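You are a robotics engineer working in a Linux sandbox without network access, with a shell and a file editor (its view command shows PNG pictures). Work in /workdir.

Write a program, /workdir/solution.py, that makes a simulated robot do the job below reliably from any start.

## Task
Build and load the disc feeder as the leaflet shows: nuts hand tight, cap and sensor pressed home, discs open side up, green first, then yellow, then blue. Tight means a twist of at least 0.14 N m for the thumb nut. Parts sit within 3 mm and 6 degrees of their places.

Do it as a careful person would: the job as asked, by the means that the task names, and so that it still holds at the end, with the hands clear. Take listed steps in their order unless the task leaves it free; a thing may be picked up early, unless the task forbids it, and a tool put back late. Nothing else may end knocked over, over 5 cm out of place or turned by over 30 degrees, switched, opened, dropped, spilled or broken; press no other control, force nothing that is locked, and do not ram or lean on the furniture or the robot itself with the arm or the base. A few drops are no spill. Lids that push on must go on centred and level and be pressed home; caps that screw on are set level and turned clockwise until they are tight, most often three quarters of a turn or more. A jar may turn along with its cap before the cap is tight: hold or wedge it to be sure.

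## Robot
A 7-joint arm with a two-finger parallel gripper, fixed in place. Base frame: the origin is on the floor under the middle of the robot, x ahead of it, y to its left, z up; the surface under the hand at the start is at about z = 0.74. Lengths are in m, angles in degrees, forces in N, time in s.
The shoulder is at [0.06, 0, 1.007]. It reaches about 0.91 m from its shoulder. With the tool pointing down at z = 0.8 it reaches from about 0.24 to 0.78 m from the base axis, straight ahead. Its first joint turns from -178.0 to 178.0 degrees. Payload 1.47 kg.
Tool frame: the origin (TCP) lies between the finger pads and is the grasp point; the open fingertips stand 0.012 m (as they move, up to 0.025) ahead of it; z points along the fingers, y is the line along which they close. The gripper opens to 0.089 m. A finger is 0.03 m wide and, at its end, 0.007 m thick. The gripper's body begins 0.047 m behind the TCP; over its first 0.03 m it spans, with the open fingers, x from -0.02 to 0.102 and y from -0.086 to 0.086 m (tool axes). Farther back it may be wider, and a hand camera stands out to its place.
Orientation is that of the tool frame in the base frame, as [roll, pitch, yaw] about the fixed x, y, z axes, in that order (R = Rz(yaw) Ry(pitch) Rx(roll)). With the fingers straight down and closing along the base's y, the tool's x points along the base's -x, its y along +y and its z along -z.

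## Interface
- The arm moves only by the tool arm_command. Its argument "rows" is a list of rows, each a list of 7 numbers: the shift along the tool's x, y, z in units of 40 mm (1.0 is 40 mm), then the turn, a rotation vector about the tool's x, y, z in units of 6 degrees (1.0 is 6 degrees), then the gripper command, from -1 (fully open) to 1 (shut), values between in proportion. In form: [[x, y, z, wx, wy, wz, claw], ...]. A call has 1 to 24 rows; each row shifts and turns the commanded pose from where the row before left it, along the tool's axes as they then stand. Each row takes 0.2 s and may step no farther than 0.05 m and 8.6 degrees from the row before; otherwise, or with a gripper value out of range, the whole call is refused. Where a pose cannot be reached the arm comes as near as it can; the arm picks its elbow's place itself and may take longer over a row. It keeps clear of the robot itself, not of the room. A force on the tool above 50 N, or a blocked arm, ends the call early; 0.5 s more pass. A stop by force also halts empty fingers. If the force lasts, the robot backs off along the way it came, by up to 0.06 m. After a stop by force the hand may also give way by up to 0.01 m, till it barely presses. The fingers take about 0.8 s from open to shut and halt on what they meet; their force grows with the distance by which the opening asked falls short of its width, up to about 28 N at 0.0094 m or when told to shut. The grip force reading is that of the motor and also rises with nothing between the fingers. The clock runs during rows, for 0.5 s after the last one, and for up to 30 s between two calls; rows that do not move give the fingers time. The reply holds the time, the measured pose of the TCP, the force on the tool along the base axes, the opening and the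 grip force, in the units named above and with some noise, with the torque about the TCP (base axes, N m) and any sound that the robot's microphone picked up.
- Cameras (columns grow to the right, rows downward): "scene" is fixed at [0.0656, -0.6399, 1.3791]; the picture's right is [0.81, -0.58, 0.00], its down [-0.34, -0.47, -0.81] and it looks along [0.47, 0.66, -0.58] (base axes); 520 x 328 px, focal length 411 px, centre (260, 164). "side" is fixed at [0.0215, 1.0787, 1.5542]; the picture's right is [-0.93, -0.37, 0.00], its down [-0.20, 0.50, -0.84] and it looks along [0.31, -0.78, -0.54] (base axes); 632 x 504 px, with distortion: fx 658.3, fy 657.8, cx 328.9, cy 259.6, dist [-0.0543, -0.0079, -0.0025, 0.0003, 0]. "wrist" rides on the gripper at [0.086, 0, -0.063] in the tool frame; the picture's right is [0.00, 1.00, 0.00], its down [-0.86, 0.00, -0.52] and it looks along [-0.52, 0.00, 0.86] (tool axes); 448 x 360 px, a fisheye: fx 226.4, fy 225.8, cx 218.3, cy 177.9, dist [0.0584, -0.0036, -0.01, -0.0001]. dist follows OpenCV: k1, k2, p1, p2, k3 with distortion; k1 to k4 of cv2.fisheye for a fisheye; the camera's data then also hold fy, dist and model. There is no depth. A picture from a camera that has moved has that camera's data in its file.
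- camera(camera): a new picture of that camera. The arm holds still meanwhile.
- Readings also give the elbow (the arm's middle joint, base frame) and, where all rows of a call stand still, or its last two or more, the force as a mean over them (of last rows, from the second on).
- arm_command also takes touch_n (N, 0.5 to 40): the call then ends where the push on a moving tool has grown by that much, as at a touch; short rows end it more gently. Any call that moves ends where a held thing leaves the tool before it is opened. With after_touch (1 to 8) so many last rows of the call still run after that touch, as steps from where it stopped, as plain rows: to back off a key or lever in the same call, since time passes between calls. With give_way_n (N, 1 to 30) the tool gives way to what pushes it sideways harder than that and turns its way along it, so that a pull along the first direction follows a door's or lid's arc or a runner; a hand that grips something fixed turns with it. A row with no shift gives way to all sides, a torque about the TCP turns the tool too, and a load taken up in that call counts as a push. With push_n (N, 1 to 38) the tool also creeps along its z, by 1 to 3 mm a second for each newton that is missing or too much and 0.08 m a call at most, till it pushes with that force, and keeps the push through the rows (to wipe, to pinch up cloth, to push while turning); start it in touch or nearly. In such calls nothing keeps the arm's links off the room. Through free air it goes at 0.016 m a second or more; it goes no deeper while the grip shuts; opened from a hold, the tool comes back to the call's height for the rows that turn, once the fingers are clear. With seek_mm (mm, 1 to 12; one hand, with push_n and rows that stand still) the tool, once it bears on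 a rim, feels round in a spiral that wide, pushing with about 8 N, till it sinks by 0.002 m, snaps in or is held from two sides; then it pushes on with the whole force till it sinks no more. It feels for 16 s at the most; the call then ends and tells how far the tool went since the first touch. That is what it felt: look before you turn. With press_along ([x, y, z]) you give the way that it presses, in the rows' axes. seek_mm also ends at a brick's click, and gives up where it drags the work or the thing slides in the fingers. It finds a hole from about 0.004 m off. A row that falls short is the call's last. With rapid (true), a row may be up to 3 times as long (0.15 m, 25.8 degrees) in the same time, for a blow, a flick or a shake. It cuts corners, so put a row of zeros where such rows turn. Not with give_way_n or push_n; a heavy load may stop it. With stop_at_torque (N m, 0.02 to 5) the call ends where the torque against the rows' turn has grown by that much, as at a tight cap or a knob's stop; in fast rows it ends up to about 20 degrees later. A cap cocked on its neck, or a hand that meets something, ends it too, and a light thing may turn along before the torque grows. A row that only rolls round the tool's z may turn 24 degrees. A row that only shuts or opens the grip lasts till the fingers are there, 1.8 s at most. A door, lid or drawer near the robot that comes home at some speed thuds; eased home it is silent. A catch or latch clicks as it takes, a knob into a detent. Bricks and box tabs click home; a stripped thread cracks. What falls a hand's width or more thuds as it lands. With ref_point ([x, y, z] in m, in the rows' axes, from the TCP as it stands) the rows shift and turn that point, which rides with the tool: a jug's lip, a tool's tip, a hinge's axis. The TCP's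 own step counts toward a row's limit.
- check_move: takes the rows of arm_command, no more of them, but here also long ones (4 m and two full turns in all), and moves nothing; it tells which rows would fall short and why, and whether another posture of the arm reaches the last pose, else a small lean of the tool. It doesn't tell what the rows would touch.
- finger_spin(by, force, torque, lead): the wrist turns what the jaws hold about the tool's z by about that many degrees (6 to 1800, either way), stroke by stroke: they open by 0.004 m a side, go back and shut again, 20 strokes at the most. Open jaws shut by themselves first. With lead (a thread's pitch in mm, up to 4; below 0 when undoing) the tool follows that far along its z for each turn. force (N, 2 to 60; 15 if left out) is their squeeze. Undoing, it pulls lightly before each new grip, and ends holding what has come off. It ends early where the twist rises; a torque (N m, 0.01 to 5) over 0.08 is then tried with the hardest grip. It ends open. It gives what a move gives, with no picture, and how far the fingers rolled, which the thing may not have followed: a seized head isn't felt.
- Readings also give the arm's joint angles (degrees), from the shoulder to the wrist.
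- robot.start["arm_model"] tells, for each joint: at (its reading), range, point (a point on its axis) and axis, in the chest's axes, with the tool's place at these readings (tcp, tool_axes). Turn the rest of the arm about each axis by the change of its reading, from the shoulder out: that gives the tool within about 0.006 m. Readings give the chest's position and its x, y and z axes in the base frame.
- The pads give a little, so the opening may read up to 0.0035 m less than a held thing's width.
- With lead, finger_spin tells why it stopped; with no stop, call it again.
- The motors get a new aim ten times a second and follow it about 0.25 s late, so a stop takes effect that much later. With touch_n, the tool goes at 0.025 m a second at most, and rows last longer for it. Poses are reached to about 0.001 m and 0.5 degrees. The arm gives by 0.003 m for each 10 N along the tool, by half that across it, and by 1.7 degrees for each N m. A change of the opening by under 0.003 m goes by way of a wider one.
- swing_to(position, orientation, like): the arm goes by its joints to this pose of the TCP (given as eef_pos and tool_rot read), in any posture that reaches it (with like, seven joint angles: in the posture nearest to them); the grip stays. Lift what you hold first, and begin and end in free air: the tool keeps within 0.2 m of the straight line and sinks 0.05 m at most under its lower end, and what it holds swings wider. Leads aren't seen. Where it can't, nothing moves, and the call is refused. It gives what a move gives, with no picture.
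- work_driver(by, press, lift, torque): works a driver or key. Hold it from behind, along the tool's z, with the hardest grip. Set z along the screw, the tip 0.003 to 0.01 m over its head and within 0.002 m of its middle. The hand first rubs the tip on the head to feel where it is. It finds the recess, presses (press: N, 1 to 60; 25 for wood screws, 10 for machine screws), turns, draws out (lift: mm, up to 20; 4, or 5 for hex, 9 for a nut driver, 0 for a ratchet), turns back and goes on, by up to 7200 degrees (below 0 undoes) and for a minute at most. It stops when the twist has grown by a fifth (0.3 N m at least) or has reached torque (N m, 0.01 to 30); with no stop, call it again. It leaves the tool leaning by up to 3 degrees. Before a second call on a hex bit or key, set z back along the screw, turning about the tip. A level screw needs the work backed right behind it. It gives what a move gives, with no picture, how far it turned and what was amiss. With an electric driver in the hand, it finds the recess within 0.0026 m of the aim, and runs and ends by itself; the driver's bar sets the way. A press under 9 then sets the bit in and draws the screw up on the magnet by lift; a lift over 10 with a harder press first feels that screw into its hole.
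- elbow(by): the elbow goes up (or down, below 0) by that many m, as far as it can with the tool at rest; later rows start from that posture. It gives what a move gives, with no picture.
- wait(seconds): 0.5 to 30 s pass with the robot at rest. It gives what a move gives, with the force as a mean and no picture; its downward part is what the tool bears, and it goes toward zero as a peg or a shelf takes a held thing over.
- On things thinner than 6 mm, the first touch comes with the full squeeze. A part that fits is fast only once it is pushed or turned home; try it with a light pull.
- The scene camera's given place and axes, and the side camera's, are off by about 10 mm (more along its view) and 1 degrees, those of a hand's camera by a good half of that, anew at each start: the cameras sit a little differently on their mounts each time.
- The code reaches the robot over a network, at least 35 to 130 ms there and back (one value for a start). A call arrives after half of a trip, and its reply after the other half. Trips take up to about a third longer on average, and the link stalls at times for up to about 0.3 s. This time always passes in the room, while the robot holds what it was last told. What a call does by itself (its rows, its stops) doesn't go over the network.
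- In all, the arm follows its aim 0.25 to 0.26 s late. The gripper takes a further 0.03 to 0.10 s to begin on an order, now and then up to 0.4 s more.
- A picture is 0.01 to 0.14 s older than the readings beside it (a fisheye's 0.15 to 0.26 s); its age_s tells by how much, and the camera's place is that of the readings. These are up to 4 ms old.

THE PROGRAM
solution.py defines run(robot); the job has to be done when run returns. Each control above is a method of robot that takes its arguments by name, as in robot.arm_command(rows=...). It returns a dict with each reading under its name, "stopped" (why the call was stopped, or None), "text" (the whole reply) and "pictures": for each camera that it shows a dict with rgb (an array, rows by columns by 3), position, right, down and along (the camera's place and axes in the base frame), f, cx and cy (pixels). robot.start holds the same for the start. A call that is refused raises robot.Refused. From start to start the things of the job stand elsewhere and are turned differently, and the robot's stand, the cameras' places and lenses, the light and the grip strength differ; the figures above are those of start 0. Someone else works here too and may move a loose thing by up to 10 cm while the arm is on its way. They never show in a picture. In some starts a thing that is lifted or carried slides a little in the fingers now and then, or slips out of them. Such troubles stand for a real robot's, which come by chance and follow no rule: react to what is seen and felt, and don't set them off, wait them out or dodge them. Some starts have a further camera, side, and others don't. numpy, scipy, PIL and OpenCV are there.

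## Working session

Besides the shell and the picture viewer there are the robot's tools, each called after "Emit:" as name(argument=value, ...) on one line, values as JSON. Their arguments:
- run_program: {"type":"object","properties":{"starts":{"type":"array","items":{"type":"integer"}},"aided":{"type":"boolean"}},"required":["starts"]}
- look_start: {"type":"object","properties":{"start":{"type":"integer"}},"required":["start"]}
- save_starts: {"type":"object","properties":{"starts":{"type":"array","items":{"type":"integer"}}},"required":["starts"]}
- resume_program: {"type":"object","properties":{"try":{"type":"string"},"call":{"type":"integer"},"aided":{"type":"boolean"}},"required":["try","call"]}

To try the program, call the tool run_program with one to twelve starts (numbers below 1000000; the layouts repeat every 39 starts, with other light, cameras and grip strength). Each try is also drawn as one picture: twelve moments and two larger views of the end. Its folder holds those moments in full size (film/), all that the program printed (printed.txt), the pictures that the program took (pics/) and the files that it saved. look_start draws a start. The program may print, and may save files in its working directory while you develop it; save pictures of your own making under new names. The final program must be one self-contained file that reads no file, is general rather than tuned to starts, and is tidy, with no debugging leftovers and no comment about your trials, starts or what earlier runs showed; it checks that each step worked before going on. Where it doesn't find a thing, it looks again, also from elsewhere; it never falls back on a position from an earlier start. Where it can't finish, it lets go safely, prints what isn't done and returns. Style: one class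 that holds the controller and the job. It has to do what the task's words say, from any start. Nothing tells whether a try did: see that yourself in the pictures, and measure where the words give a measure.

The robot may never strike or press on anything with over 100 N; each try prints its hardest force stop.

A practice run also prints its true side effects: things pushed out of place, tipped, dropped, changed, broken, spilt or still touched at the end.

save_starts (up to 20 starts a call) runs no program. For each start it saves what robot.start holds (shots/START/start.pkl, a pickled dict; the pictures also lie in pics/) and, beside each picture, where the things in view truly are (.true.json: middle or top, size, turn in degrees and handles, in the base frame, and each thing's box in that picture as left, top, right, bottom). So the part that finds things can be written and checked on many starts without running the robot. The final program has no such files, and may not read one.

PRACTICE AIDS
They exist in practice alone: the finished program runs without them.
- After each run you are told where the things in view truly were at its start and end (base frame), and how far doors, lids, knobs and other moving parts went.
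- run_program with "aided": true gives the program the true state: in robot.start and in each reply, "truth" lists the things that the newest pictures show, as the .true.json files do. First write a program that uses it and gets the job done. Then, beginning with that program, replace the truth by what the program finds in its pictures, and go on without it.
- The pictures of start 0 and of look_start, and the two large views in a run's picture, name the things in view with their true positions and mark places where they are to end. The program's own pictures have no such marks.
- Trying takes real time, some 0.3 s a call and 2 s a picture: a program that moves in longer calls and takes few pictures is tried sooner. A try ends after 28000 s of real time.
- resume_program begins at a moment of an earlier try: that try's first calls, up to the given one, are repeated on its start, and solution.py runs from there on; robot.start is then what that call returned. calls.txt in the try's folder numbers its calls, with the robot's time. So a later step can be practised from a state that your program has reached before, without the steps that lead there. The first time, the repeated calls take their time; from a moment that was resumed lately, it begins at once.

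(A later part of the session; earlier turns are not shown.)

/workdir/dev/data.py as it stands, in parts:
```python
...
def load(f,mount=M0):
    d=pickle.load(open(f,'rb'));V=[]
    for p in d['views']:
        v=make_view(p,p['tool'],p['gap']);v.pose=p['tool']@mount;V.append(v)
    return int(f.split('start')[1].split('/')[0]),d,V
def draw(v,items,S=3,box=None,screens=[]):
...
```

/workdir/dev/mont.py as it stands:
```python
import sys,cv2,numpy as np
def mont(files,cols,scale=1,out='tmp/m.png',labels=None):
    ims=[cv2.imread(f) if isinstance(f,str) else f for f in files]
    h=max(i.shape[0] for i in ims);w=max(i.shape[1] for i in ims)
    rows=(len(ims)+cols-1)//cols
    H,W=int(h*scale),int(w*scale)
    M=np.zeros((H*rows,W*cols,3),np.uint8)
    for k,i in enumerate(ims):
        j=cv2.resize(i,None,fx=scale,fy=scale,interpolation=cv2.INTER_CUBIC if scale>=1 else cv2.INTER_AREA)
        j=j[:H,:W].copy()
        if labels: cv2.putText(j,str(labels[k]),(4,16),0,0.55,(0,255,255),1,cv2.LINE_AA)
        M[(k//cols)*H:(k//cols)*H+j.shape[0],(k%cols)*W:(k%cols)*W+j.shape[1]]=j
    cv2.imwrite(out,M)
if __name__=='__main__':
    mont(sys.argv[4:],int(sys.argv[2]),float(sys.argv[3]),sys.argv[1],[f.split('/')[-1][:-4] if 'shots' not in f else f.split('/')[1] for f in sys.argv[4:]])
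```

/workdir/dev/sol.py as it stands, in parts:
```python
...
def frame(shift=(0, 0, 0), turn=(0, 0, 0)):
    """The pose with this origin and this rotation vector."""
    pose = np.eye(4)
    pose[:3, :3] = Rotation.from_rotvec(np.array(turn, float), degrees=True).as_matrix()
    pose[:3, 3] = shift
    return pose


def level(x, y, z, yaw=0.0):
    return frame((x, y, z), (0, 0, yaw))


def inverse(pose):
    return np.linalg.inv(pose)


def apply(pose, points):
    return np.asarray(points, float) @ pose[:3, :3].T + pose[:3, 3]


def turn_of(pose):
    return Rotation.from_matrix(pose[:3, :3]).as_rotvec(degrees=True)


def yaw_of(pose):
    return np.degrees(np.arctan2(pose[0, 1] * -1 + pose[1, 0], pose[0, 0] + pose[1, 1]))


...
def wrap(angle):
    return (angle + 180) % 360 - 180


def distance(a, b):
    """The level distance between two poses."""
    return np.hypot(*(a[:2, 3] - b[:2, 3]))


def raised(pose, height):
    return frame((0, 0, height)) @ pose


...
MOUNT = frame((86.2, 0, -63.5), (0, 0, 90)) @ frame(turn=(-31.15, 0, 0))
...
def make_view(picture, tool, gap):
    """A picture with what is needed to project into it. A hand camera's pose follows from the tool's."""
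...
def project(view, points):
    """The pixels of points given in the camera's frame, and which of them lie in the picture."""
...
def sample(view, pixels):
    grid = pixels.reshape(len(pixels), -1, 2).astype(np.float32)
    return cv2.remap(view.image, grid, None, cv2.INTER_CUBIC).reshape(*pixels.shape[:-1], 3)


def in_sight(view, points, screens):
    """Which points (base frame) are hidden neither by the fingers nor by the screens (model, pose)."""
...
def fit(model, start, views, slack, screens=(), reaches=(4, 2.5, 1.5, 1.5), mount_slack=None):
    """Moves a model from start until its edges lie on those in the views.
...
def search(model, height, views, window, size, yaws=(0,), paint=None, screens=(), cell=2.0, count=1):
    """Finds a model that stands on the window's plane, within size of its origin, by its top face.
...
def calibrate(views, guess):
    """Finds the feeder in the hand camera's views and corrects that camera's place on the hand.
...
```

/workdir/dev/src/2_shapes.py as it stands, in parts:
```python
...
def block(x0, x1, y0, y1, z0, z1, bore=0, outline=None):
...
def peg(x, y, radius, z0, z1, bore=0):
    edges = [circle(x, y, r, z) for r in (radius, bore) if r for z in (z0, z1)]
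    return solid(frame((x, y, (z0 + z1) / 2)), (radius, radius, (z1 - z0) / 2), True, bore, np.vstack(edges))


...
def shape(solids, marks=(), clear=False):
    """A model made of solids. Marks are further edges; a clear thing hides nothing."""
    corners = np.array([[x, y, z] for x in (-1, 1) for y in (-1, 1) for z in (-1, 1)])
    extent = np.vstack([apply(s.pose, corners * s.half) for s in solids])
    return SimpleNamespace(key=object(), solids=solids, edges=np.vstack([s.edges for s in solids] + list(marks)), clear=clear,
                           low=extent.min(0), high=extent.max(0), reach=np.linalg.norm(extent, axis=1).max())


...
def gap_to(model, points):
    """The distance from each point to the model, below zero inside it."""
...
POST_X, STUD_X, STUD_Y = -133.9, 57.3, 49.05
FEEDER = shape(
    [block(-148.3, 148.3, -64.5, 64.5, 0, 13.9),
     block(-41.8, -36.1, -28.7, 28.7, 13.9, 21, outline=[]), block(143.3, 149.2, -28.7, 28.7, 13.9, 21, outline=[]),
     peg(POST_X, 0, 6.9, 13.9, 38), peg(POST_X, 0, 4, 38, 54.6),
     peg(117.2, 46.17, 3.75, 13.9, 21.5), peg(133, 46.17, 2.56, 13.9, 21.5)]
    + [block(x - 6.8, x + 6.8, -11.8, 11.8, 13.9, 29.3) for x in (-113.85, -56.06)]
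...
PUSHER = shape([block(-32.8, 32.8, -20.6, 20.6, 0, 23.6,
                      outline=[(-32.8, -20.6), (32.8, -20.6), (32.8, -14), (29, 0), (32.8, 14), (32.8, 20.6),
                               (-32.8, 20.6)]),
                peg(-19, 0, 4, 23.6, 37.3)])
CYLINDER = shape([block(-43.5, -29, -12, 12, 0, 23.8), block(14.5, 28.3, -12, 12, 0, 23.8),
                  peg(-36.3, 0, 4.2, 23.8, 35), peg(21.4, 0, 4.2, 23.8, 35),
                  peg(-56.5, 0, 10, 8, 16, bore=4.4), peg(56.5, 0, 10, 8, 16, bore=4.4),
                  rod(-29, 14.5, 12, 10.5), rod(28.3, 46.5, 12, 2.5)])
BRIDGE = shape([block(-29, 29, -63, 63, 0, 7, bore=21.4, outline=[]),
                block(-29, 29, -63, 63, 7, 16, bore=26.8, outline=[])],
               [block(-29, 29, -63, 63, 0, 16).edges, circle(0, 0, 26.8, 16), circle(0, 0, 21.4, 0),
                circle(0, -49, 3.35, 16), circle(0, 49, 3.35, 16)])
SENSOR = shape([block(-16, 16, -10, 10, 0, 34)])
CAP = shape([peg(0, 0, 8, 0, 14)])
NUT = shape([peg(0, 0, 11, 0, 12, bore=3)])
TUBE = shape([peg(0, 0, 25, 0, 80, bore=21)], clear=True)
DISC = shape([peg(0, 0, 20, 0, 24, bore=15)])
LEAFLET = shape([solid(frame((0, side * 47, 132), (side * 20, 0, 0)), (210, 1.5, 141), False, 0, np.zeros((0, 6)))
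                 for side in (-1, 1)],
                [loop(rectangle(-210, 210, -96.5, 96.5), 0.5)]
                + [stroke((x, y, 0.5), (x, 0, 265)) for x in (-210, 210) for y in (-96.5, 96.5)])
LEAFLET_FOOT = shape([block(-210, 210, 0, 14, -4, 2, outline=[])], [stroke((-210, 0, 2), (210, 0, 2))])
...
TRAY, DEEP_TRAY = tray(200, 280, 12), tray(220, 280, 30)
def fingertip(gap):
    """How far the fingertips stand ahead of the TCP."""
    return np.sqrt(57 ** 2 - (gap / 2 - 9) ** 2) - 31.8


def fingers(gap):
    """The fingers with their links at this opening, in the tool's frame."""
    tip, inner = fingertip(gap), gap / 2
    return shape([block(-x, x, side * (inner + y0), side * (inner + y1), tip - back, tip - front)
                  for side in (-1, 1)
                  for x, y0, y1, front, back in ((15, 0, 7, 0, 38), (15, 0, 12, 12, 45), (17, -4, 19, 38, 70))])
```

View /workdir/tmp/a.png

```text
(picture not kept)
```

```bash
cd /workdir
cat > dev/src/5_plan.py <<'E'

# ---------------------------------------------------------------------------------------------- parts

def kind(model, top, period, paint, grips, goal, entry):
    """A part.

    top is the height it is searched at and period the turn after which it looks the same (0: round).
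    paint is its colour relative to the bench, as the mean and spread of (brightness, red - green,
    blue - green) in logarithms. A grip is (x, y, yaw, width, height of the fingertips). goal is its
    place on the feeder, and entry how far above that it first meets the feeder.
    """
    if not period:
        grips = [(x * np.cos(np.radians(yaw)), x * np.sin(np.radians(yaw)), yaw, width, height)
                 for x, _, _, width, height in grips for yaw in range(0, 180, 15)]
    return SimpleNamespace(model=model, top=top, period=period, paint=paint, grips=grips, goal=level(*goal),
                           entry=entry)


def nut(y):
    return kind(NUT, 12, 0, ((-0.1, 0.04, -0.29), (0.8, 0.12, 0.16)), [(0, 0, 0, 22, 2.5)], (STUD_X, y, 57), 8)


def disc(paint, layer):
    return kind(DISC, 24, 0, paint, [(0, 0, 0, 40, 11)], (STUD_X, 0, 14 + 24 * layer), 114 - 24 * layer)


PARTS = {
    'pusher': kind(PUSHER, 24, 360, ((0.45, -0.06, 0.11), (0.25, 0.12, 0.12)), [(0, 0, 0, 42, 11)],
                   (-1.9, 0, 14), 8),
    'cylinder': kind(CYLINDER, 20, 360, ((-0.9, -0.11, 0.22), (0.55, 0.2, 0.25)), [(-7.2, 0, 0, 21, 4)],
                     (POST_X + 56.5, 0, 30), 18),
    'sensor': kind(SENSOR, 34, 180, ((-0.3, 0.52, -0.37), (0.7, 0.25, 0.38)),
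                   [(0, 0, 0, 20, 13), (0, 0, 90, 32, 13)], (125.1, 46.17, 14), 8),
    'bridge': kind(BRIDGE, 16, 180, ((-0.35, -0.42, 0.5), (0.6, 0.22, 0.22)), [(0, 0, 90, 58, 3)],
                   (STUD_X, 0, 41), 24),
    'cap': kind(CAP, 14, 0, ((0.1, 0.02, -0.8), (0.6, 0.14, 0.38)), [(6, 0, 0, 16, 3), (-6, 0, 0, 16, 3)],
                (POST_X, 0, 46), 10),
    'first nut': nut(-STUD_Y),
    'second nut': nut(STUD_Y),
    'tube': kind(TUBE, 80, 0, None, [(0, 0, 0, 50, 48)], (STUD_X, 0, 48), 9),
    'green disc': disc(((-0.3, -0.6, -0.22), (0.6, 0.33, 0.27)), 0),
    'yellow disc': disc(((0.08, 0.09, -0.55), (0.6, 0.14, 0.33)), 1),
    'blue disc': disc(((-0.26, -0.35, 0.58), (0.6, 0.25, 0.25)), 2),
}
PAPER = ((0.1, -0.03, 0.13), (0.6, 0.12, 0.13))


def painter(bench, paint):
    """A function that rates log colours by how like the paint they are."""
    if paint is None:
        return None
    mix = np.array([[1 / 3, 1, 0], [1 / 3, -1, -1], [1 / 3, 0, 1]], np.float32)
    mean, spread = np.float32(paint[0] + bench @ mix), np.float32(paint[1])
    return lambda colour: np.exp(-(((colour @ mix - mean) / spread) ** 2).sum(-1))


def colours(view, points, screens=()):
    """The log colours of those points (base frame) that the view shows."""
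    pixels, inside = project(view, apply(inverse(view.pose), points))
    inside &= in_sight(view, points, list(screens))
    return np.log(np.maximum(sample(view, pixels), 0) + 10)[inside]


def lens_side(views, sensor):
    """The sensor's long side with the dark window: -1 or 1 along its y, or 0 if no view tells."""
    votes = []
    for view in views:
        eye = apply(inverse(sensor), view.pose[:3, 3])
        side = np.sign(eye[1])
        sharpness = (abs(eye[1]) - 10) / (eye @ eye) * view.focal[0]
        window, casing = (colours(view, apply(sensor, [(x, 10 * side, z) for x in (-8, -7, 7, 8) for z in heights]))
                          for heights in ((15, 18, 21), (5, 6, 30, 31)))
        if sharpness > 0.3 and len(window) >= 6 and len(casing) >= 8:
            darker = np.median(casing[:, 0]) - np.median(window[:, 0])
            votes.append(side * sharpness * np.clip(darker - 0.25, -0.25, 0.25))
    return int(np.sign(sum(votes))) if abs(sum(votes)) > 0.04 else 0


# ------------------------------------------------------------------------------------------------ arm

SHOULDER = np.array([60, 0, 1007.0])
OPEN = 88.8


def hand(position, yaw, tilt=0.0):
    """The tool pointing down with its camera toward yaw, and its fingers tilted that way."""
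    return level(*position, yaw) @ frame(turn=(180, 0, 0)) @ frame(turn=(0, tilt, 0))


def azimuth(position):
    return np.degrees(np.arctan2(position[1] - SHOULDER[1], position[0] - SHOULDER[0]))


def radius_of(position):
    return np.hypot(position[0] - SHOULDER[0], position[1] - SHOULDER[1])


def twist_of(tool):
    """The turn of the wrist: 0 with the camera on the side away from the robot."""
    return wrap(np.degrees(np.arctan2(tool[0, 1], -tool[1, 1])) - azimuth(tool[:3, 3]))


def stretch(tool):
    """The distance from the shoulder to the wrist."""
    x, y, z = apply(inverse(tool), SHOULDER)
    return np.hypot(np.hypot(x, y) - 76, z + 247)


def in_reach(tool):
    radius = radius_of(tool[:3, 3])
    return stretch(tool) < 640 and radius > 180 and abs(twist_of(tool)) < np.clip(radius / 3, 60, 140)


def grip_pose(grip, flip, tilt):
    """The tool's pose in the frame of the part that it grips."""
    x, y, yaw, width, height = grip
    corner = 15 if tilt >= 0 else -15
    return (level(x, y, height, yaw + flip) @ hand((corner * (abs(tilt) / 45 - 1), 0, 0), 0, tilt)
            @ frame((corner, 0, -fingertip(width))))


def skin(model, spacing):
    """Points all over the model's solids."""
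    points = []
    for part in model.solids:
        cube = np.stack(np.meshgrid(*[np.linspace(-1, 1, int(2 * h / spacing) + 2) for h in part.half]), -1)
        cube = cube.reshape(-1, 3)[np.abs(cube).max(-1).ravel() == 1]
        if part.is_round:
            cube[:, :2] /= np.maximum(np.hypot(cube[:, 0], cube[:, 1]), 1)[:, None]
        points.append(apply(part.pose, cube * part.half))
    return np.vstack(points)


BODY = np.vstack([skin(shape([block(-20, 102, -86, 86, -77, -47)]), 14),
                  skin(shape([block(-42, 115, -70, 70, -150, -77), peg(0, 0, 60, -290, -150)]), 30)])


def hull(gap):
    return np.vstack([skin(fingers(gap), 5), BODY])


def clearance(points, things, limit=30.0):
    """The least distance from the points to the things (model, pose), up to limit."""
    for model, pose in things:
        local = apply(inverse(pose), points)
        local = local[((local > model.low - limit) & (local < model.high + limit)).all(1)]
        if len(local):
            limit = min(limit, gap_to(model, local).min())
    return limit


def line(start, end, step=40.0):
    """Poses, a row apart, straight from start to end."""
    change = inverse(start) @ end
    count = int(max(np.linalg.norm(change[:3, 3]) / step, np.linalg.norm(turn_of(change)) / 7.5)) + 1
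    return [start @ frame(change[:3, 3] * share, turn_of(change) * share)
            for share in np.arange(1, count + 1) / count]


def arc(start, end, rise, pull):
    """Poses, a row apart, round the robot's axis; on the way the tool is raised and pulled in."""
    def polar(tool):
        position, twist = tool[:3, 3], twist_of(tool)
        lean = turn_of(inverse(hand(position, azimuth(position) + twist)) @ tool)
        return np.r_[azimuth(position), radius_of(position), position[2], twist, lean]

    def pose_at(share):
        angle, radius, z, twist, *lean = polar(start) * (1 - share) + polar(end) * share
        bulge = np.sin(np.pi * share) ** 0.7
        radius -= min(pull, max(radius - 280, 0)) * bulge
        position = apply(level(*SHOULDER[:2], 0, angle), (radius, 0, z + rise * bulge))
        return hand(position, angle + twist) @ frame(turn=lean)

    poses = [start]
    for share in np.linspace(0, 1, int(np.abs((polar(end) - polar(start)) / (5, 38, 38, 7, 7, 7, 7)).sum() * 0.8
                                       + (rise + pull) / 25) + 2)[1:]:
        poses += line(poses[-1], pose_at(share), 45)
    return poses[1:]

E
cat > dev/src/6_job.py <<'E'

# ------------------------------------------------------------------------------------------------ job

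class Assembler:
    """Controls the arm and does the job."""

    def __init__(self, robot):
        self.robot = robot
        self.reading = robot.start
        self.aim = self.tool
        self.opening = OPEN
        self.mount = MOUNT
        self.feeder = None
        self.bench = None
        self.furniture = []
        self.places = {}
        self.fitted = []
        self.held = None
        self.in_hand = None

    # Moving

    @property
    def tool(self):
        turn = Rotation.from_euler('xyz', self.reading['tool_rot'], degrees=True).as_rotvec(degrees=True)
        return frame(1000 * np.array(self.reading['eef_pos']), turn)

    @property
    def gap(self):
        return 1000 * self.reading['finger_gap']

    def move(self, poses, **options):
        """Sends the tool through the poses, a row each. Returns why it stopped early, if it did."""
        claw = float(np.clip(1 - 2 * self.opening / OPEN, -1, 1))
        for first in range(0, len(poses), 24):
            batch = [self.aim] + poses[first:first + 24]
            steps = [inverse(a) @ b for a, b in zip(batch, batch[1:])]
            rows = [np.r_[step[:3, 3] / 40, turn_of(step) / 6, claw].round(6).tolist() for step in steps]
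            self.reading = self.robot.arm_command(rows=rows, **options)
            stopped = self.reading['stopped']
            self.aim = self.tool if stopped or 'push_n' in options else batch[-1]
            if stopped:
                return stopped
        return None

    def set_fingers(self, opening):
        self.opening = min(opening, OPEN)
        self.move([self.aim] * 3)

    def align(self, pose, like=None):
        """Goes to a pose by the joints, which is more exact than going there by rows."""
        angles = Rotation.from_matrix(pose[:3, :3]).as_euler('xyz', degrees=True)
        try:
            self.reading = self.robot.swing_to(position=(pose[:3, 3] / 1000).tolist(), orientation=angles.tolist(),
                                               like=like or self.reading['joint angles'])
            self.aim = self.tool if self.reading['stopped'] else pose
        except self.robot.Refused:
            self.move(line(self.aim, pose, 10))

    def rise(self, height):
        return self.move(line(self.aim, raised(self.aim, height), 12))

    def things(self, but=None):
        """All that stands on the bench, as (model, pose)."""
        parts = [(PARTS[name].model, pose) for name, pose in self.places.items() if name not in (but, self.held)]
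        return self.furniture + parts

    def travel(self, end):
        """Goes up, across and down to a pose, by the lowest way that keeps clear of everything."""
        points = hull(self.gap)
        if self.held:
            points = np.vstack([points, apply(self.in_hand, skin(PARTS[self.held].model, 8))])
        lowest = self.feeder[2, 3] + (50 if self.held else 95)
        height = max(pose[2, 3] + max(lowest - apply(pose, points)[:, 2].min(), 0) for pose in (self.aim, end))
        ways = [(lift, rise, pull) for lift in (0, 20, 45, 80) for rise in (0, 60, 150, 280) for pull in (0, 90, 200)]
        things, best = self.things(), (-np.inf, None)
        for lift, rise, pull in sorted(ways, key=lambda way: 2 * way[0] + 1.2 * way[1] + 0.5 * way[2]):
            first, last = (raised(pose, height + lift - pose[2, 3]) for pose in (self.aim, end))
            across, room = arc(first, last, rise, pull), 14
            for pose in [first] + across:
                room = min(clearance(apply(pose, points), things, room), 647 - stretch(pose) + 14)
                if room <= best[0]:
                    break
            else:
                best = room, line(self.aim, first, 25) + across + line(last, end, 25)
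            if best[0] >= 14:
                break
        if best[0] < 4:
            raise RuntimeError('there is no clear way for the hand')
        return self.move(best[1])

    # Looking

    def look(self):
        self.reading = self.robot.wait(seconds=0.5)
        view = make_view(self.robot.camera(camera='wrist')['pictures']['wrist'], self.tool, self.gap)
        view.pose = view.tool @ self.mount
        return view

    def look_from(self, eye, tilt):
        """A view from as near to this point as the arm reaches."""
        pose = hand(eye, azimuth(eye), tilt) @ frame(-MOUNT[:3, 3])
        inward = level(0, 0, 0, azimuth(eye))[:3, 0] * -10
        while stretch(pose) > 630 and radius_of(pose[:3, 3]) > 300:
            pose = frame(inward) @ pose
        while radius_of(pose[:3, 3]) < 200:
            pose = frame(-inward) @ pose
        self.travel(pose)
        return self.look()

    def spot_feeder(self, views):
        window = level(350, 0, 740)
        found = [search(FEEDER, 17, [view], window, (450, 650), np.arange(0, 360, 3), cell=3.5)[0] for view in views]
        return sorted(found, key=lambda sighting: -sighting[0])

    def survey(self):
        return [self.look_from(apply(self.feeder, (x, y, 390)), tilt)
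                for side, y, tilt in ((1, 30, 8), (-1, 120, 36)) for x in side * np.arange(-360, 361, 180)]

    def explore(self):
        """Finds the feeder, the furniture and the parts, and calibrates the hand camera."""
        pictures = self.robot.start['pictures']
        views = [make_view(picture, self.tool if name == 'wrist' else None, self.gap)
                 for name, picture in pictures.items()]
        self.feeder = self.spot_feeder(views)[0][1]
        self.rise(max(1090 - self.aim[2, 3], 0))
        start = self.aim[:3, 3]
        self.align(hand(start, azimuth(start)), like=[azimuth(start), 0, 0, 100, 0, 80, 0])
        views = self.survey()
        self.feeder, support = calibrate(views, self.feeder)
        self.mount = inverse(views[0].tool) @ views[0].pose
        ring = [(x, y, 0) for x in range(-200, 201, 8) for y in range(-130, 131, 8) if abs(x) > 170 or abs(y) > 95]
        self.bench = np.median(np.vstack([colours(view, apply(self.feeder, ring)) for view in views]), axis=0)
        self.find_furniture(views)
        close = []
        for x, twist, tilt, away in ((0, -90, 0, 240), (-40, 0, 20, 220), (50, 0, -5, 230), (0, 90, 0, 240)):
            middle = apply(self.feeder, (x, -20, 20))
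            self.travel(hand(middle, azimuth(middle) + twist, tilt) @ frame(-apply(MOUNT, (0, 0, away))))
            close.append(self.look())
        self.feeder, support = calibrate(views + close, self.feeder)
        self.mount = inverse(views[0].tool) @ views[0].pose
        if support < 0.4:
            raise RuntimeError('the feeder was not found')
        self.find_furniture(views)
        for name in sorted(PARTS, key=lambda name: PARTS[name].model in (NUT, TUBE)):
            self.locate(name, views, self.feeder @ level(0, 30, 0), (540, 340))

    def find_furniture(self, views):
        feet = search(LEAFLET_FOOT, 2, views, self.feeder @ level(0, 230, 0), (280, 180), np.arange(-36, 37, 2),
                      painter(self.bench, PAPER), cell=3, count=5)
        pose, support = max((fit(LEAFLET, foot @ level(0, 96.5, 0), views, (20, 10, 0.1, 0.1, 0.1, 2),
                                 reaches=(8, 5, 3, 2)) for _, foot in feet), key=lambda result: result[1])
        self.furniture = [(LEAFLET, pose)] if support > 0.3 else []
        for model, count in ((DEEP_TRAY, 1), (TRAY, 3)):
            for score, pose in search(model, model.high[2], views, self.feeder, (620, 240), np.arange(-90, 90, 2.5),
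                                      screens=self.furniture[:1], cell=4, count=count):
                if score > 0.77 and all(distance(pose, other) > 150 for _, other in self.furniture):
                    self.furniture.append((model, fit(model, pose, views, (5, 5, 0.1, 0.1, 0.1, 2),
                                                      reaches=(4, 3))[0]))
        self.furniture.append((FEEDER, self.feeder))

    def floor_at(self, pose):
        """The height of the bench or tray under a pose."""
        for model, tray_pose in self.furniture:
            if model in (TRAY, DEEP_TRAY) and (np.abs(apply(inverse(tray_pose), pose[:3, 3])) < model.high)[:2].all():
                return self.feeder[2, 3] + 4
        return self.feeder[2, 3]

    def locate(self, name, views, around, size):
        """Searches the views for a part near a pose and notes its place. Returns whether it was found."""
        part, others = PARTS[name], self.things(but=name)
        window = self.feeder @ level(*apply(inverse(self.feeder), around[:3, 3])[:2], 2)
        found = []
        for score, pose in search(part.model, part.top, views, window, size, np.arange(0, part.period or 1, 4),
                                  painter(self.bench, part.paint), self.furniture[:1], count=4):
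            core = apply(pose, [(0, 0, 9)])
            if score < 0.28 or clearance(core, [(m, p) for m, p in others if m is not FEEDER]) < 3:
                continue
            pose = raised(pose, self.floor_at(pose) - pose[2, 3])
            pose, support = max((fit(part.model, pose @ level(0, 0, 0, turn), views, (3, 3, 0.5, 0.1, 0.1, 3), others,
                                     reaches=(3, 2, 1.5)) for turn in ((-2, 0, 2) if part.period else (0,))),
                                key=lambda result: result[1])
            found.append((score * support, pose))
        self.note('locate', name, np.array([rating for rating, _ in found]))
        rating, pose = max(found, key=lambda result: result[0], default=(0, None))
        if rating < 0.16:
            return False
        if part.model is SENSOR:
            side = lens_side(views, pose)
            self.note('lens', side)
            if side > 0 or side == 0 and name in self.places and abs(yaw_of(inverse(self.places[name]) @ pose)) > 90:
                pose = pose @ level(0, 0, 0, 180)
        self.places[name] = pose
        return True

    def note(self, *words):
        pass

    # Handling

    def goal_turns(self, name):
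        part = PARTS[name]
        return range(0, 360, 15) if not part.period else (0, 180) if part.model is BRIDGE else (0,)

    def rate(self, tool, width, name, spare):
        """How well the hand fits at a pose with its fingers opened by spare; None if it doesn't."""
        if not (in_reach(tool) and in_reach(raised(tool, 40))):
            return None
        room = clearance(apply(tool, hull(width + spare)), self.things(but=name), 8)
        return None if room < 1.5 else room - abs(twist_of(tool)) / 30 - max(stretch(tool) - 620, 0) / 10

    def plan_grip(self, name):
        """Chooses how to grip a part: (pose on the part, width, spare opening, its pose on the feeder)."""
        part, place = PARTS[name], self.places[name]
        for tilt in (0, 12, 22, 30, 38, 46, 54, -15, -30):
            options = []
            for grip in part.grips:
                for flip in (0, 180):
                    hold, width = grip_pose(grip, flip, tilt), grip[3]
                    for spare in (22, 14, 8):
                        rating = self.rate(place @ hold, width, name, spare)
                        if rating is not None:
                            options.append((rating + spare / 3, hold, width, spare))
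            for _, hold, width, spare in sorted(options, key=lambda option: -option[0]):
                goal = self.plan_goal(name, hold, width) if tilt == 0 else None
                if tilt or goal is not None:
                    return hold, width, spare, goal
        raise RuntimeError(f'the hand has no room to grip the {name}')

    def plan_goal(self, name, hold, width):
        """The part's pose on the feeder that suits this grip best, or None."""
        part, options = PARTS[name], []
        for turn in self.goal_turns(name):
            goal = self.feeder @ part.goal @ level(0, 0, 0, turn)
            if part.model is DISC:
                goal = raised(goal, part.entry - 9)
            rating = self.rate(goal @ hold, width, name, 8)
            if rating is not None:
                options.append((rating, goal))
        return max(options, key=lambda option: option[0], default=(0, None))[1]

    def pick(self, name):
        """Grips a part and lifts it. Returns where it is to go on the feeder, or None for a tilted grip."""
        part = PARTS[name]
        hold, width, spare, goal = self.plan_grip(name)
        self.opening = OPEN
        self.travel(raised(self.places[name] @ hold, part.model.high[2] + 50))
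        views = [self.look()]
        if not self.locate(name, views, self.places[name], (20, 20)):
            raise RuntimeError(f'the {name} is gone')
        hold, width, spare, goal = self.plan_grip(name)
        self.opening = min(width + spare, OPEN)
        tip_height = apply(hold, [(x, 0, fingertip(width)) for x in (-15, 15)])[:, 2].min()
        above = part.model.high[2] - tip_height + 10
        self.travel(raised(self.places[name] @ hold, above))
        views.append(self.look())
        pose, support = fit(part.model, self.places[name], views, (2, 2, 0.5, 0.3, 0.3, 2), self.things(but=name))
        self.note('refit', support, (inverse(self.places[name]) @ pose)[:3, 3])
        self.places[name] = pose
        target = pose @ hold
        self.align(raised(target, above))
        self.move(line(self.aim, target, 8), touch_n=6)
        self.set_fingers(width - 12)
        self.held, self.in_hand, self.width = name, inverse(self.tool) @ pose, width
        self.note('in hand', self.in_hand[:3, 3], 'plan', inverse(hold)[:3, 3])
        self.in_hand = frame((self.in_hand[0, 3], 0, self.in_hand[2, 3]), turn_of(inverse(hold)))
        self.check_hold()
        self.rise(25)
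        return goal

    def check_hold(self):
        view = self.look()
        model, start = PARTS[self.held].model, view.tool @ self.in_hand
        axes = np.abs(self.in_hand[:3, :3].T)
        slack = np.r_[axes @ (2, 0.5, 0.7), axes @ (0.5, 2, 0.5)]
        pose, support = fit(model, start, [view], slack, self.things(), reaches=(4, 2.5, 1.5, 1.5))
        change = inverse(view.tool) @ pose @ inverse(self.in_hand)
        self.note('hold', support, (inverse(view.tool) @ pose)[:3, 3] - self.in_hand[:3, 3], turn_of(change))
        self.in_hand = inverse(view.tool) @ pose

    def put(self, name, goal):
        part = PARTS[name]
        entry = 9 if part.model is DISC else part.entry
        self.travel(raised(goal, entry + 14) @ inverse(self.in_hand))
        self.check_hold()
        seat = goal @ inverse(self.in_hand)
        self.align(raised(seat, entry + 3))
        self.note('aligned', (self.tool - raised(seat, entry + 3))[:3, 3])
        if part.model is DISC:
            self.move(line(self.aim, seat, 4), touch_n=5)
        else:
            self.move([self.aim] * (6 + entry // 2), push_n=6)
        self.note('off seat', (self.tool - seat)[:3, 3])
        if part.model is NUT:
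            for _ in range(3):
                self.reading = self.robot.finger_spin(by=1440, force=25, torque=0.2, lead=1.0)
                self.aim = self.tool
                self.note('off seat', (self.tool - seat)[:3, 3], self.reading['text'])
                if 'twist' in self.reading['text']:
                    break
        elif self.tool[2, 3] - seat[2, 3] > 1.5 or part.model in (SENSOR, CAP):
            self.move([self.aim] * 6, push_n=25 if part.model in (SENSOR, CAP) else 10, seek_mm=3)
            self.note('off seat', (self.tool - seat)[:3, 3], self.reading['text'])
        self.set_fingers(self.width + 9)
        self.held, self.places[name] = None, self.feeder @ part.goal
        self.fitted.append(name)
        self.rise(30)
        self.opening = OPEN
        self.rise(20)
        pose, support = fit(part.model, self.places[name], [self.look()], (0.3, 0.3, 3, 1, 1, 1), self.things(but=name))
        self.note('placed', name, support, (inverse(self.places[name]) @ pose)[:3, 3])

    def work(self):
        self.explore()
        for name in PARTS:
            self.put(name, self.pick(name))
        self.rise(80)


def run(robot):
    Assembler(robot).work()
E
cat > dev/debug.py <<'E'

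# ---- dev tail
import pickle as _pk, time as _time, traceback as _tb, sys as _sys
np.set_printoptions(precision=2, suppress=True, linewidth=220)
_V = []; _LOG = open('log.txt', 'w') if __name__ != 'sol' else None
def _log(*w):
    print(*[('%.2f' % x if isinstance(x, (float, np.floating)) else x) for x in w], file=_LOG, flush=True)
def _note(self, *w): _log('  #', *w)
Assembler.note = _note
def _wrap_robot(robot):
    class R:
        Refused = robot.Refused; start = robot.start; n = 0
        def __getattr__(s, k):
            f = getattr(robot, k)
            def g(**a):
                R.n += 1; who = _sys._getframe(1); chain = []
                while who and len(chain) < 3: chain.append(who.f_code.co_name); who = who.f_back
                try: r = f(**a)
                except robot.Refused as e: _log(R.n, k, 'REFUSED', e); raise
                if k not in ('camera', 'wait', 'check_move'):
                    _log(R.n, '<'.join(c for c in chain if c != 'move'), len(a.get('rows', [])) or '', {x: y for x, y in a.items() if x not in ('rows', 'position', 'orientation', 'like')} or '',
                         np.round(np.array(r['eef_pos']) * 1e3, 1), 'F', np.array(r['contact_force']), 'gap %.1f' % (r['finger_gap'] * 1e3), ('STOP ' + r['stopped']) if r['stopped'] else '',
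                         *[l for l in r['text'].split('\n') if 'sound' in l.lower() or 'heard' in l.lower()])
                return r
            return g
    return R()
_look = Assembler.look
def _look2(self):
    v = _look(self); v.number = len(_V)
    _V.append(dict(view=SimpleNamespace(**dict(vars(v), image=np.clip(v.image + .5, 0, 255).astype(np.uint8))), who=_sys._getframe(1).f_code.co_name, held=self.held, in_hand=self.in_hand, places=dict(self.places), feeder=self.feeder, bench=self.bench, fitted=list(self.fitted),
                   furniture=[([k for k, m in globals().items() if m is a and k.isupper()][0], p) for a, p in self.furniture], truth=self.reading.get('truth')))
    _log('  view', v.number, _V[-1]['who']); return v
Assembler.look = _look2
_run = run
def run(robot):
    t = _time.process_time()
    try: _run(_wrap_robot(robot))
    except Exception: _log(_tb.format_exc()); print(_tb.format_exc()[-600:])
    finally: _pk.dump(_V, open('views.pkl', 'wb')); _log('cpu', _time.process_time() - t)
E
cat > dev/build.sh <<'E'
#!/bin/sh
cd /workdir; cat dev/src/[0-9]_*.py > dev/sol.py
if [ "$1" = dev ]; then cat dev/sol.py dev/debug.py > solution.py; fi
E
sed -i 's/    return SimpleNamespace(solids=solids, edges=/    return SimpleNamespace(key=object(), solids=solids, edges=/' dev/src/2_shapes.py
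dev/build.sh dev; python3 -c "
import sys;sys.path.insert(0,'dev');import sol;print(sol.NUT in (sol.TUBE,sol.CAP), sol.NUT in (sol.TUBE,sol.NUT), len(sol.hull(40)))"
```

```text
False True 1844
```

Emit:
run_program(starts=[0])

```text
start 0: the program ran to its end; ended at 143 s after 72 calls; force stops 0; side effects: none; picture: runs/011_start0/film.png
truly, at the start (base frame, m): pusher block middle [0.323, 0.208, 0.759], turned 25.0 degrees; air cylinder middle [0.463, 0.369, 0.761], turned 82.0 degrees; magazine bridge middle [0.309, 0.017, 0.748], turned -19.0 degrees; magazine tube middle [0.409, -0.274, 0.784], turned 112.0 degrees; test disc middle [0.605, 0.03, 0.752], turned -84.0 degrees; test disc middle [0.357, 0.125, 0.752], turned 89.0 degrees; test disc middle [0.599, 0.109, 0.752], turned -145.0 degrees; light sensor middle [0.435, -0.197, 0.761], turned -83.0 degrees; thumb nut middle [0.708, -0.183, 0.746], turned 17.0 degrees; thumb nut middle [0.271, -0.2, 0.746], turned -77.0 degrees; pivot cap middle [0.31, 0.116, 0.748], turned -128.0 degrees; leaflet middle [0.768, 0.163, 0.873], turned -96.0 degrees; kitting tray middle [0.448, 0.365, 0.746], turned -95.0 degrees; kitting tray middle [0.448, -0.22, 0.746], turned -90.0 degrees
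truly, at the end (base frame, m): pusher block middle [0.473, 0.068, 0.773], turned -90.0 degrees; air cylinder middle [0.365, 0.355, 0.761], turned 85.0 degrees; magazine bridge middle [0.309, 0.017, 0.748], turned -19.0 degrees; magazine tube middle [0.409, -0.274, 0.784], turned 112.0 degrees; test disc middle [0.605, 0.03, 0.752], turned -84.0 degrees; test disc middle [0.357, 0.125, 0.752], turned 89.0 degrees; test disc middle [0.599, 0.109, 0.752], turned -145.0 degrees; light sensor middle [0.435, -0.197, 0.761], turned -83.0 degrees; thumb nut middle [0.708, -0.183, 0.746], turned 17.0 degrees; thumb nut middle [0.271, -0.2, 0.746], turned -77.0 degrees; pivot cap middle [0.31, 0.116, 0.748], turned -128.0 degrees; kitting tray middle [0.448, 0.365, 0.746], turned -95.0 degrees; linen tray middle [0.418, 0.605, 0.755], turned -90.0 degrees; leaflet middle [0.768, 0.163, 0.873], turned -96.0 degrees
Traceback (most recent call last):
  File "solution.py", line 1001, in run
    try: _run(_wrap_robot(robot))
         ~~~~^^^^^^^^^^^^^^^^^^^^
  File "solution.py", line 964, in run
    Assembler(robot).work()
    ~~~~~~~~~~~~~~~~~~~~~^^
  File "solution.py", line 959, in work
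    self.put(name, self.pick(name))
                   ~~~~~~~~~^^^^^^
  File "solution.py", line 893, in pick
    raise RuntimeError(f'the {name} is gone')
RuntimeError: the cylinder is gone
```

```bash
cd /workdir && sed -n '/locate/,$p' runs/011_start0/log.txt | head -50
```

```text
  # locate pusher [0.72 0.16 0.19 0.08]
  # locate cylinder [0.31]
  # locate sensor [0.56]
  # lens 0
  # locate bridge [0.66]
  # locate cap [0.4]
  # locate green disc [0.52]
  # locate yellow disc [0.6]
  # locate blue disc [0.56]
  # locate first nut [0.5  0.51]
  # locate second nut [0.5]
  # locate tube [0.32 0.04 0.04]
46 travel<pick 20  [323.8 208.6 861.9] F [ 0.5 -0.2  0.5] gap 88.8 
  view 14 pick
  # locate pusher [0.53]
49 travel<pick 5  [324.8 208.1 810.7] F [0.  0.4 0.1] gap 64.0 
  view 15 pick
  # refit 0.80 [-0.1   0.04  0.12]
52 align<pick<work   [323.  207.6 811.8] F [-0.4  0.5  0.9] gap 64.0 
53 pick<work 5 {'touch_n': 6} [323.5 208.1 775.1] F [ 0.  -1.2  0. ] gap 64.0 
54 set_fingers<pick 3  [323.5 208.  775.2] F [-0.2 -0.4  0.6] gap 41.5 
  # in hand [-0.16 -0.1  34.4 ] plan [ 0.   -0.   34.92]
  view 16 check_hold
  # hold 0.52 [-0.33 -0.03 -0.  ] [-0.08 -0.84  0.07]
57 rise<pick 3  [323.7 208.7 800.4] F [-0.7  0.6 -0.9] gap 41.5 
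58 travel<put 21  [475.5  67.8 814.4] F [-1.3 -0.1  7.8] gap 41.5 
  view 17 check_hold
  # hold 0.52 [0.92 0.   0.15] [0.05 2.19 0.05]
61 align<put<work   [476.4  68.8 808.3] F [-3.2  2.4 14.6] gap 41.5 
  # aligned [3.49 1.92 8.42]
62 put<work 10 {'push_n': 6} [475.2  67.9 808.1] F [-0.7  2.3  7.5] gap 41.5 
  # off seat [ 2.29  1.02 19.22]
63 put<work 6 {'push_n': 10, 'seek_mm': 3} [473.6  65.5 791.8] F [ 1.1 -0.9  0.6] gap 41.5 STOP stopped in row 6: it sank and bears again, or is held from two sides; the commanded pose is now the measured one
  # off seat [ 0.69 -1.38  2.92] time_s: 130.2
eef_pos: [0.4736, 0.0655, 0.7918]
tool_rot: [178.0, 7.3, -89.4]
contact_force: [1.1, -0.9, 0.6]
mean force: [0.28, 1.08, 5.53]
wrist_torque: [0.08, -0.06, -0.01]
finger_gap: 0.0415
grasp_force: 27.8
joint angles: [13.0, 9.5, -6.3, 138.0, 15.0, 34.7, 83.5]
elbow: [0.1576, 0.0157, 1.2873]
joints allow a turn about the tool's z of: [90.0, -310.0]
the tool went since the first touch: [-0.0017, -0.0024, -0.0163]
chest position: [0.0001, 0.0001, 1.007]
chest axes: [[1.0, 0.0, 0.0], [0.0, 1.0, 0.0], [0.0, 0.0, 1.0]]
stopped in row 6: it sank and bears again, or is held from two sides; the commanded pose is now the measured one
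64 set_fingers<put 3  [473.6  65.6 791.9] F [-0.7 -0.6  0.2] gap 50.7 
65 rise<put 3  [474.7  66.3 822.6] F [ 0.6 -1.5  0.5] gap 50.7 
```

```bash
cd /workdir && cat > dev/show.py <<'E'
# usage: show.py RUN view numbers... ; overlays held part, places and feeder
from data import *
import sol
def views(run):
    f=glob.glob('/workdir/runs/%s*/views.pkl'%run)[0];R=pickle.load(open(f,'rb'))
    for r in R: r['view'].image=r['view'].image.astype(np.float32);r['furniture']=[(getattr(sol,k),p) for k,p in r['furniture']]
    return R
if __name__=='__main__':
    R=views(sys.argv[1]);ims=[];a=[x for x in sys.argv[2:] if x[0]!='-'];raw='-r' in sys.argv;full='-f' in sys.argv
    for k in map(int,a):
        r=R[k];v=r['view'];n=R[min(k+1,len(R)-1)]
        it=[(PARTS[m].model,p) for m,p in n['places'].items() if m!=r['held']]+[(FEEDER,r['feeder'])]
        if r['held']: it=[(PARTS[r['held']].model,v.tool@(n['in_hand'] if n['held']==r['held'] else r['in_hand']))]+it
        im=draw(v,[] if raw else it,2 if full else 3);ims.append(im[:640] if full else im[390:930,360:960])
    mont(ims,2 if full else 3,1,'tmp/a.png',a)
E
python3 dev/show.py 011_start0 15 16 17; grep -n "view\|placed" runs/011_start0/log.txt | tail -5
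```

```text
54:  view 16 check_hold
58:  view 17 check_hold
83:  view 18 put
84:  # placed pusher 0.74 [-0.03  0.01  1.01]
87:  view 19 pick
```

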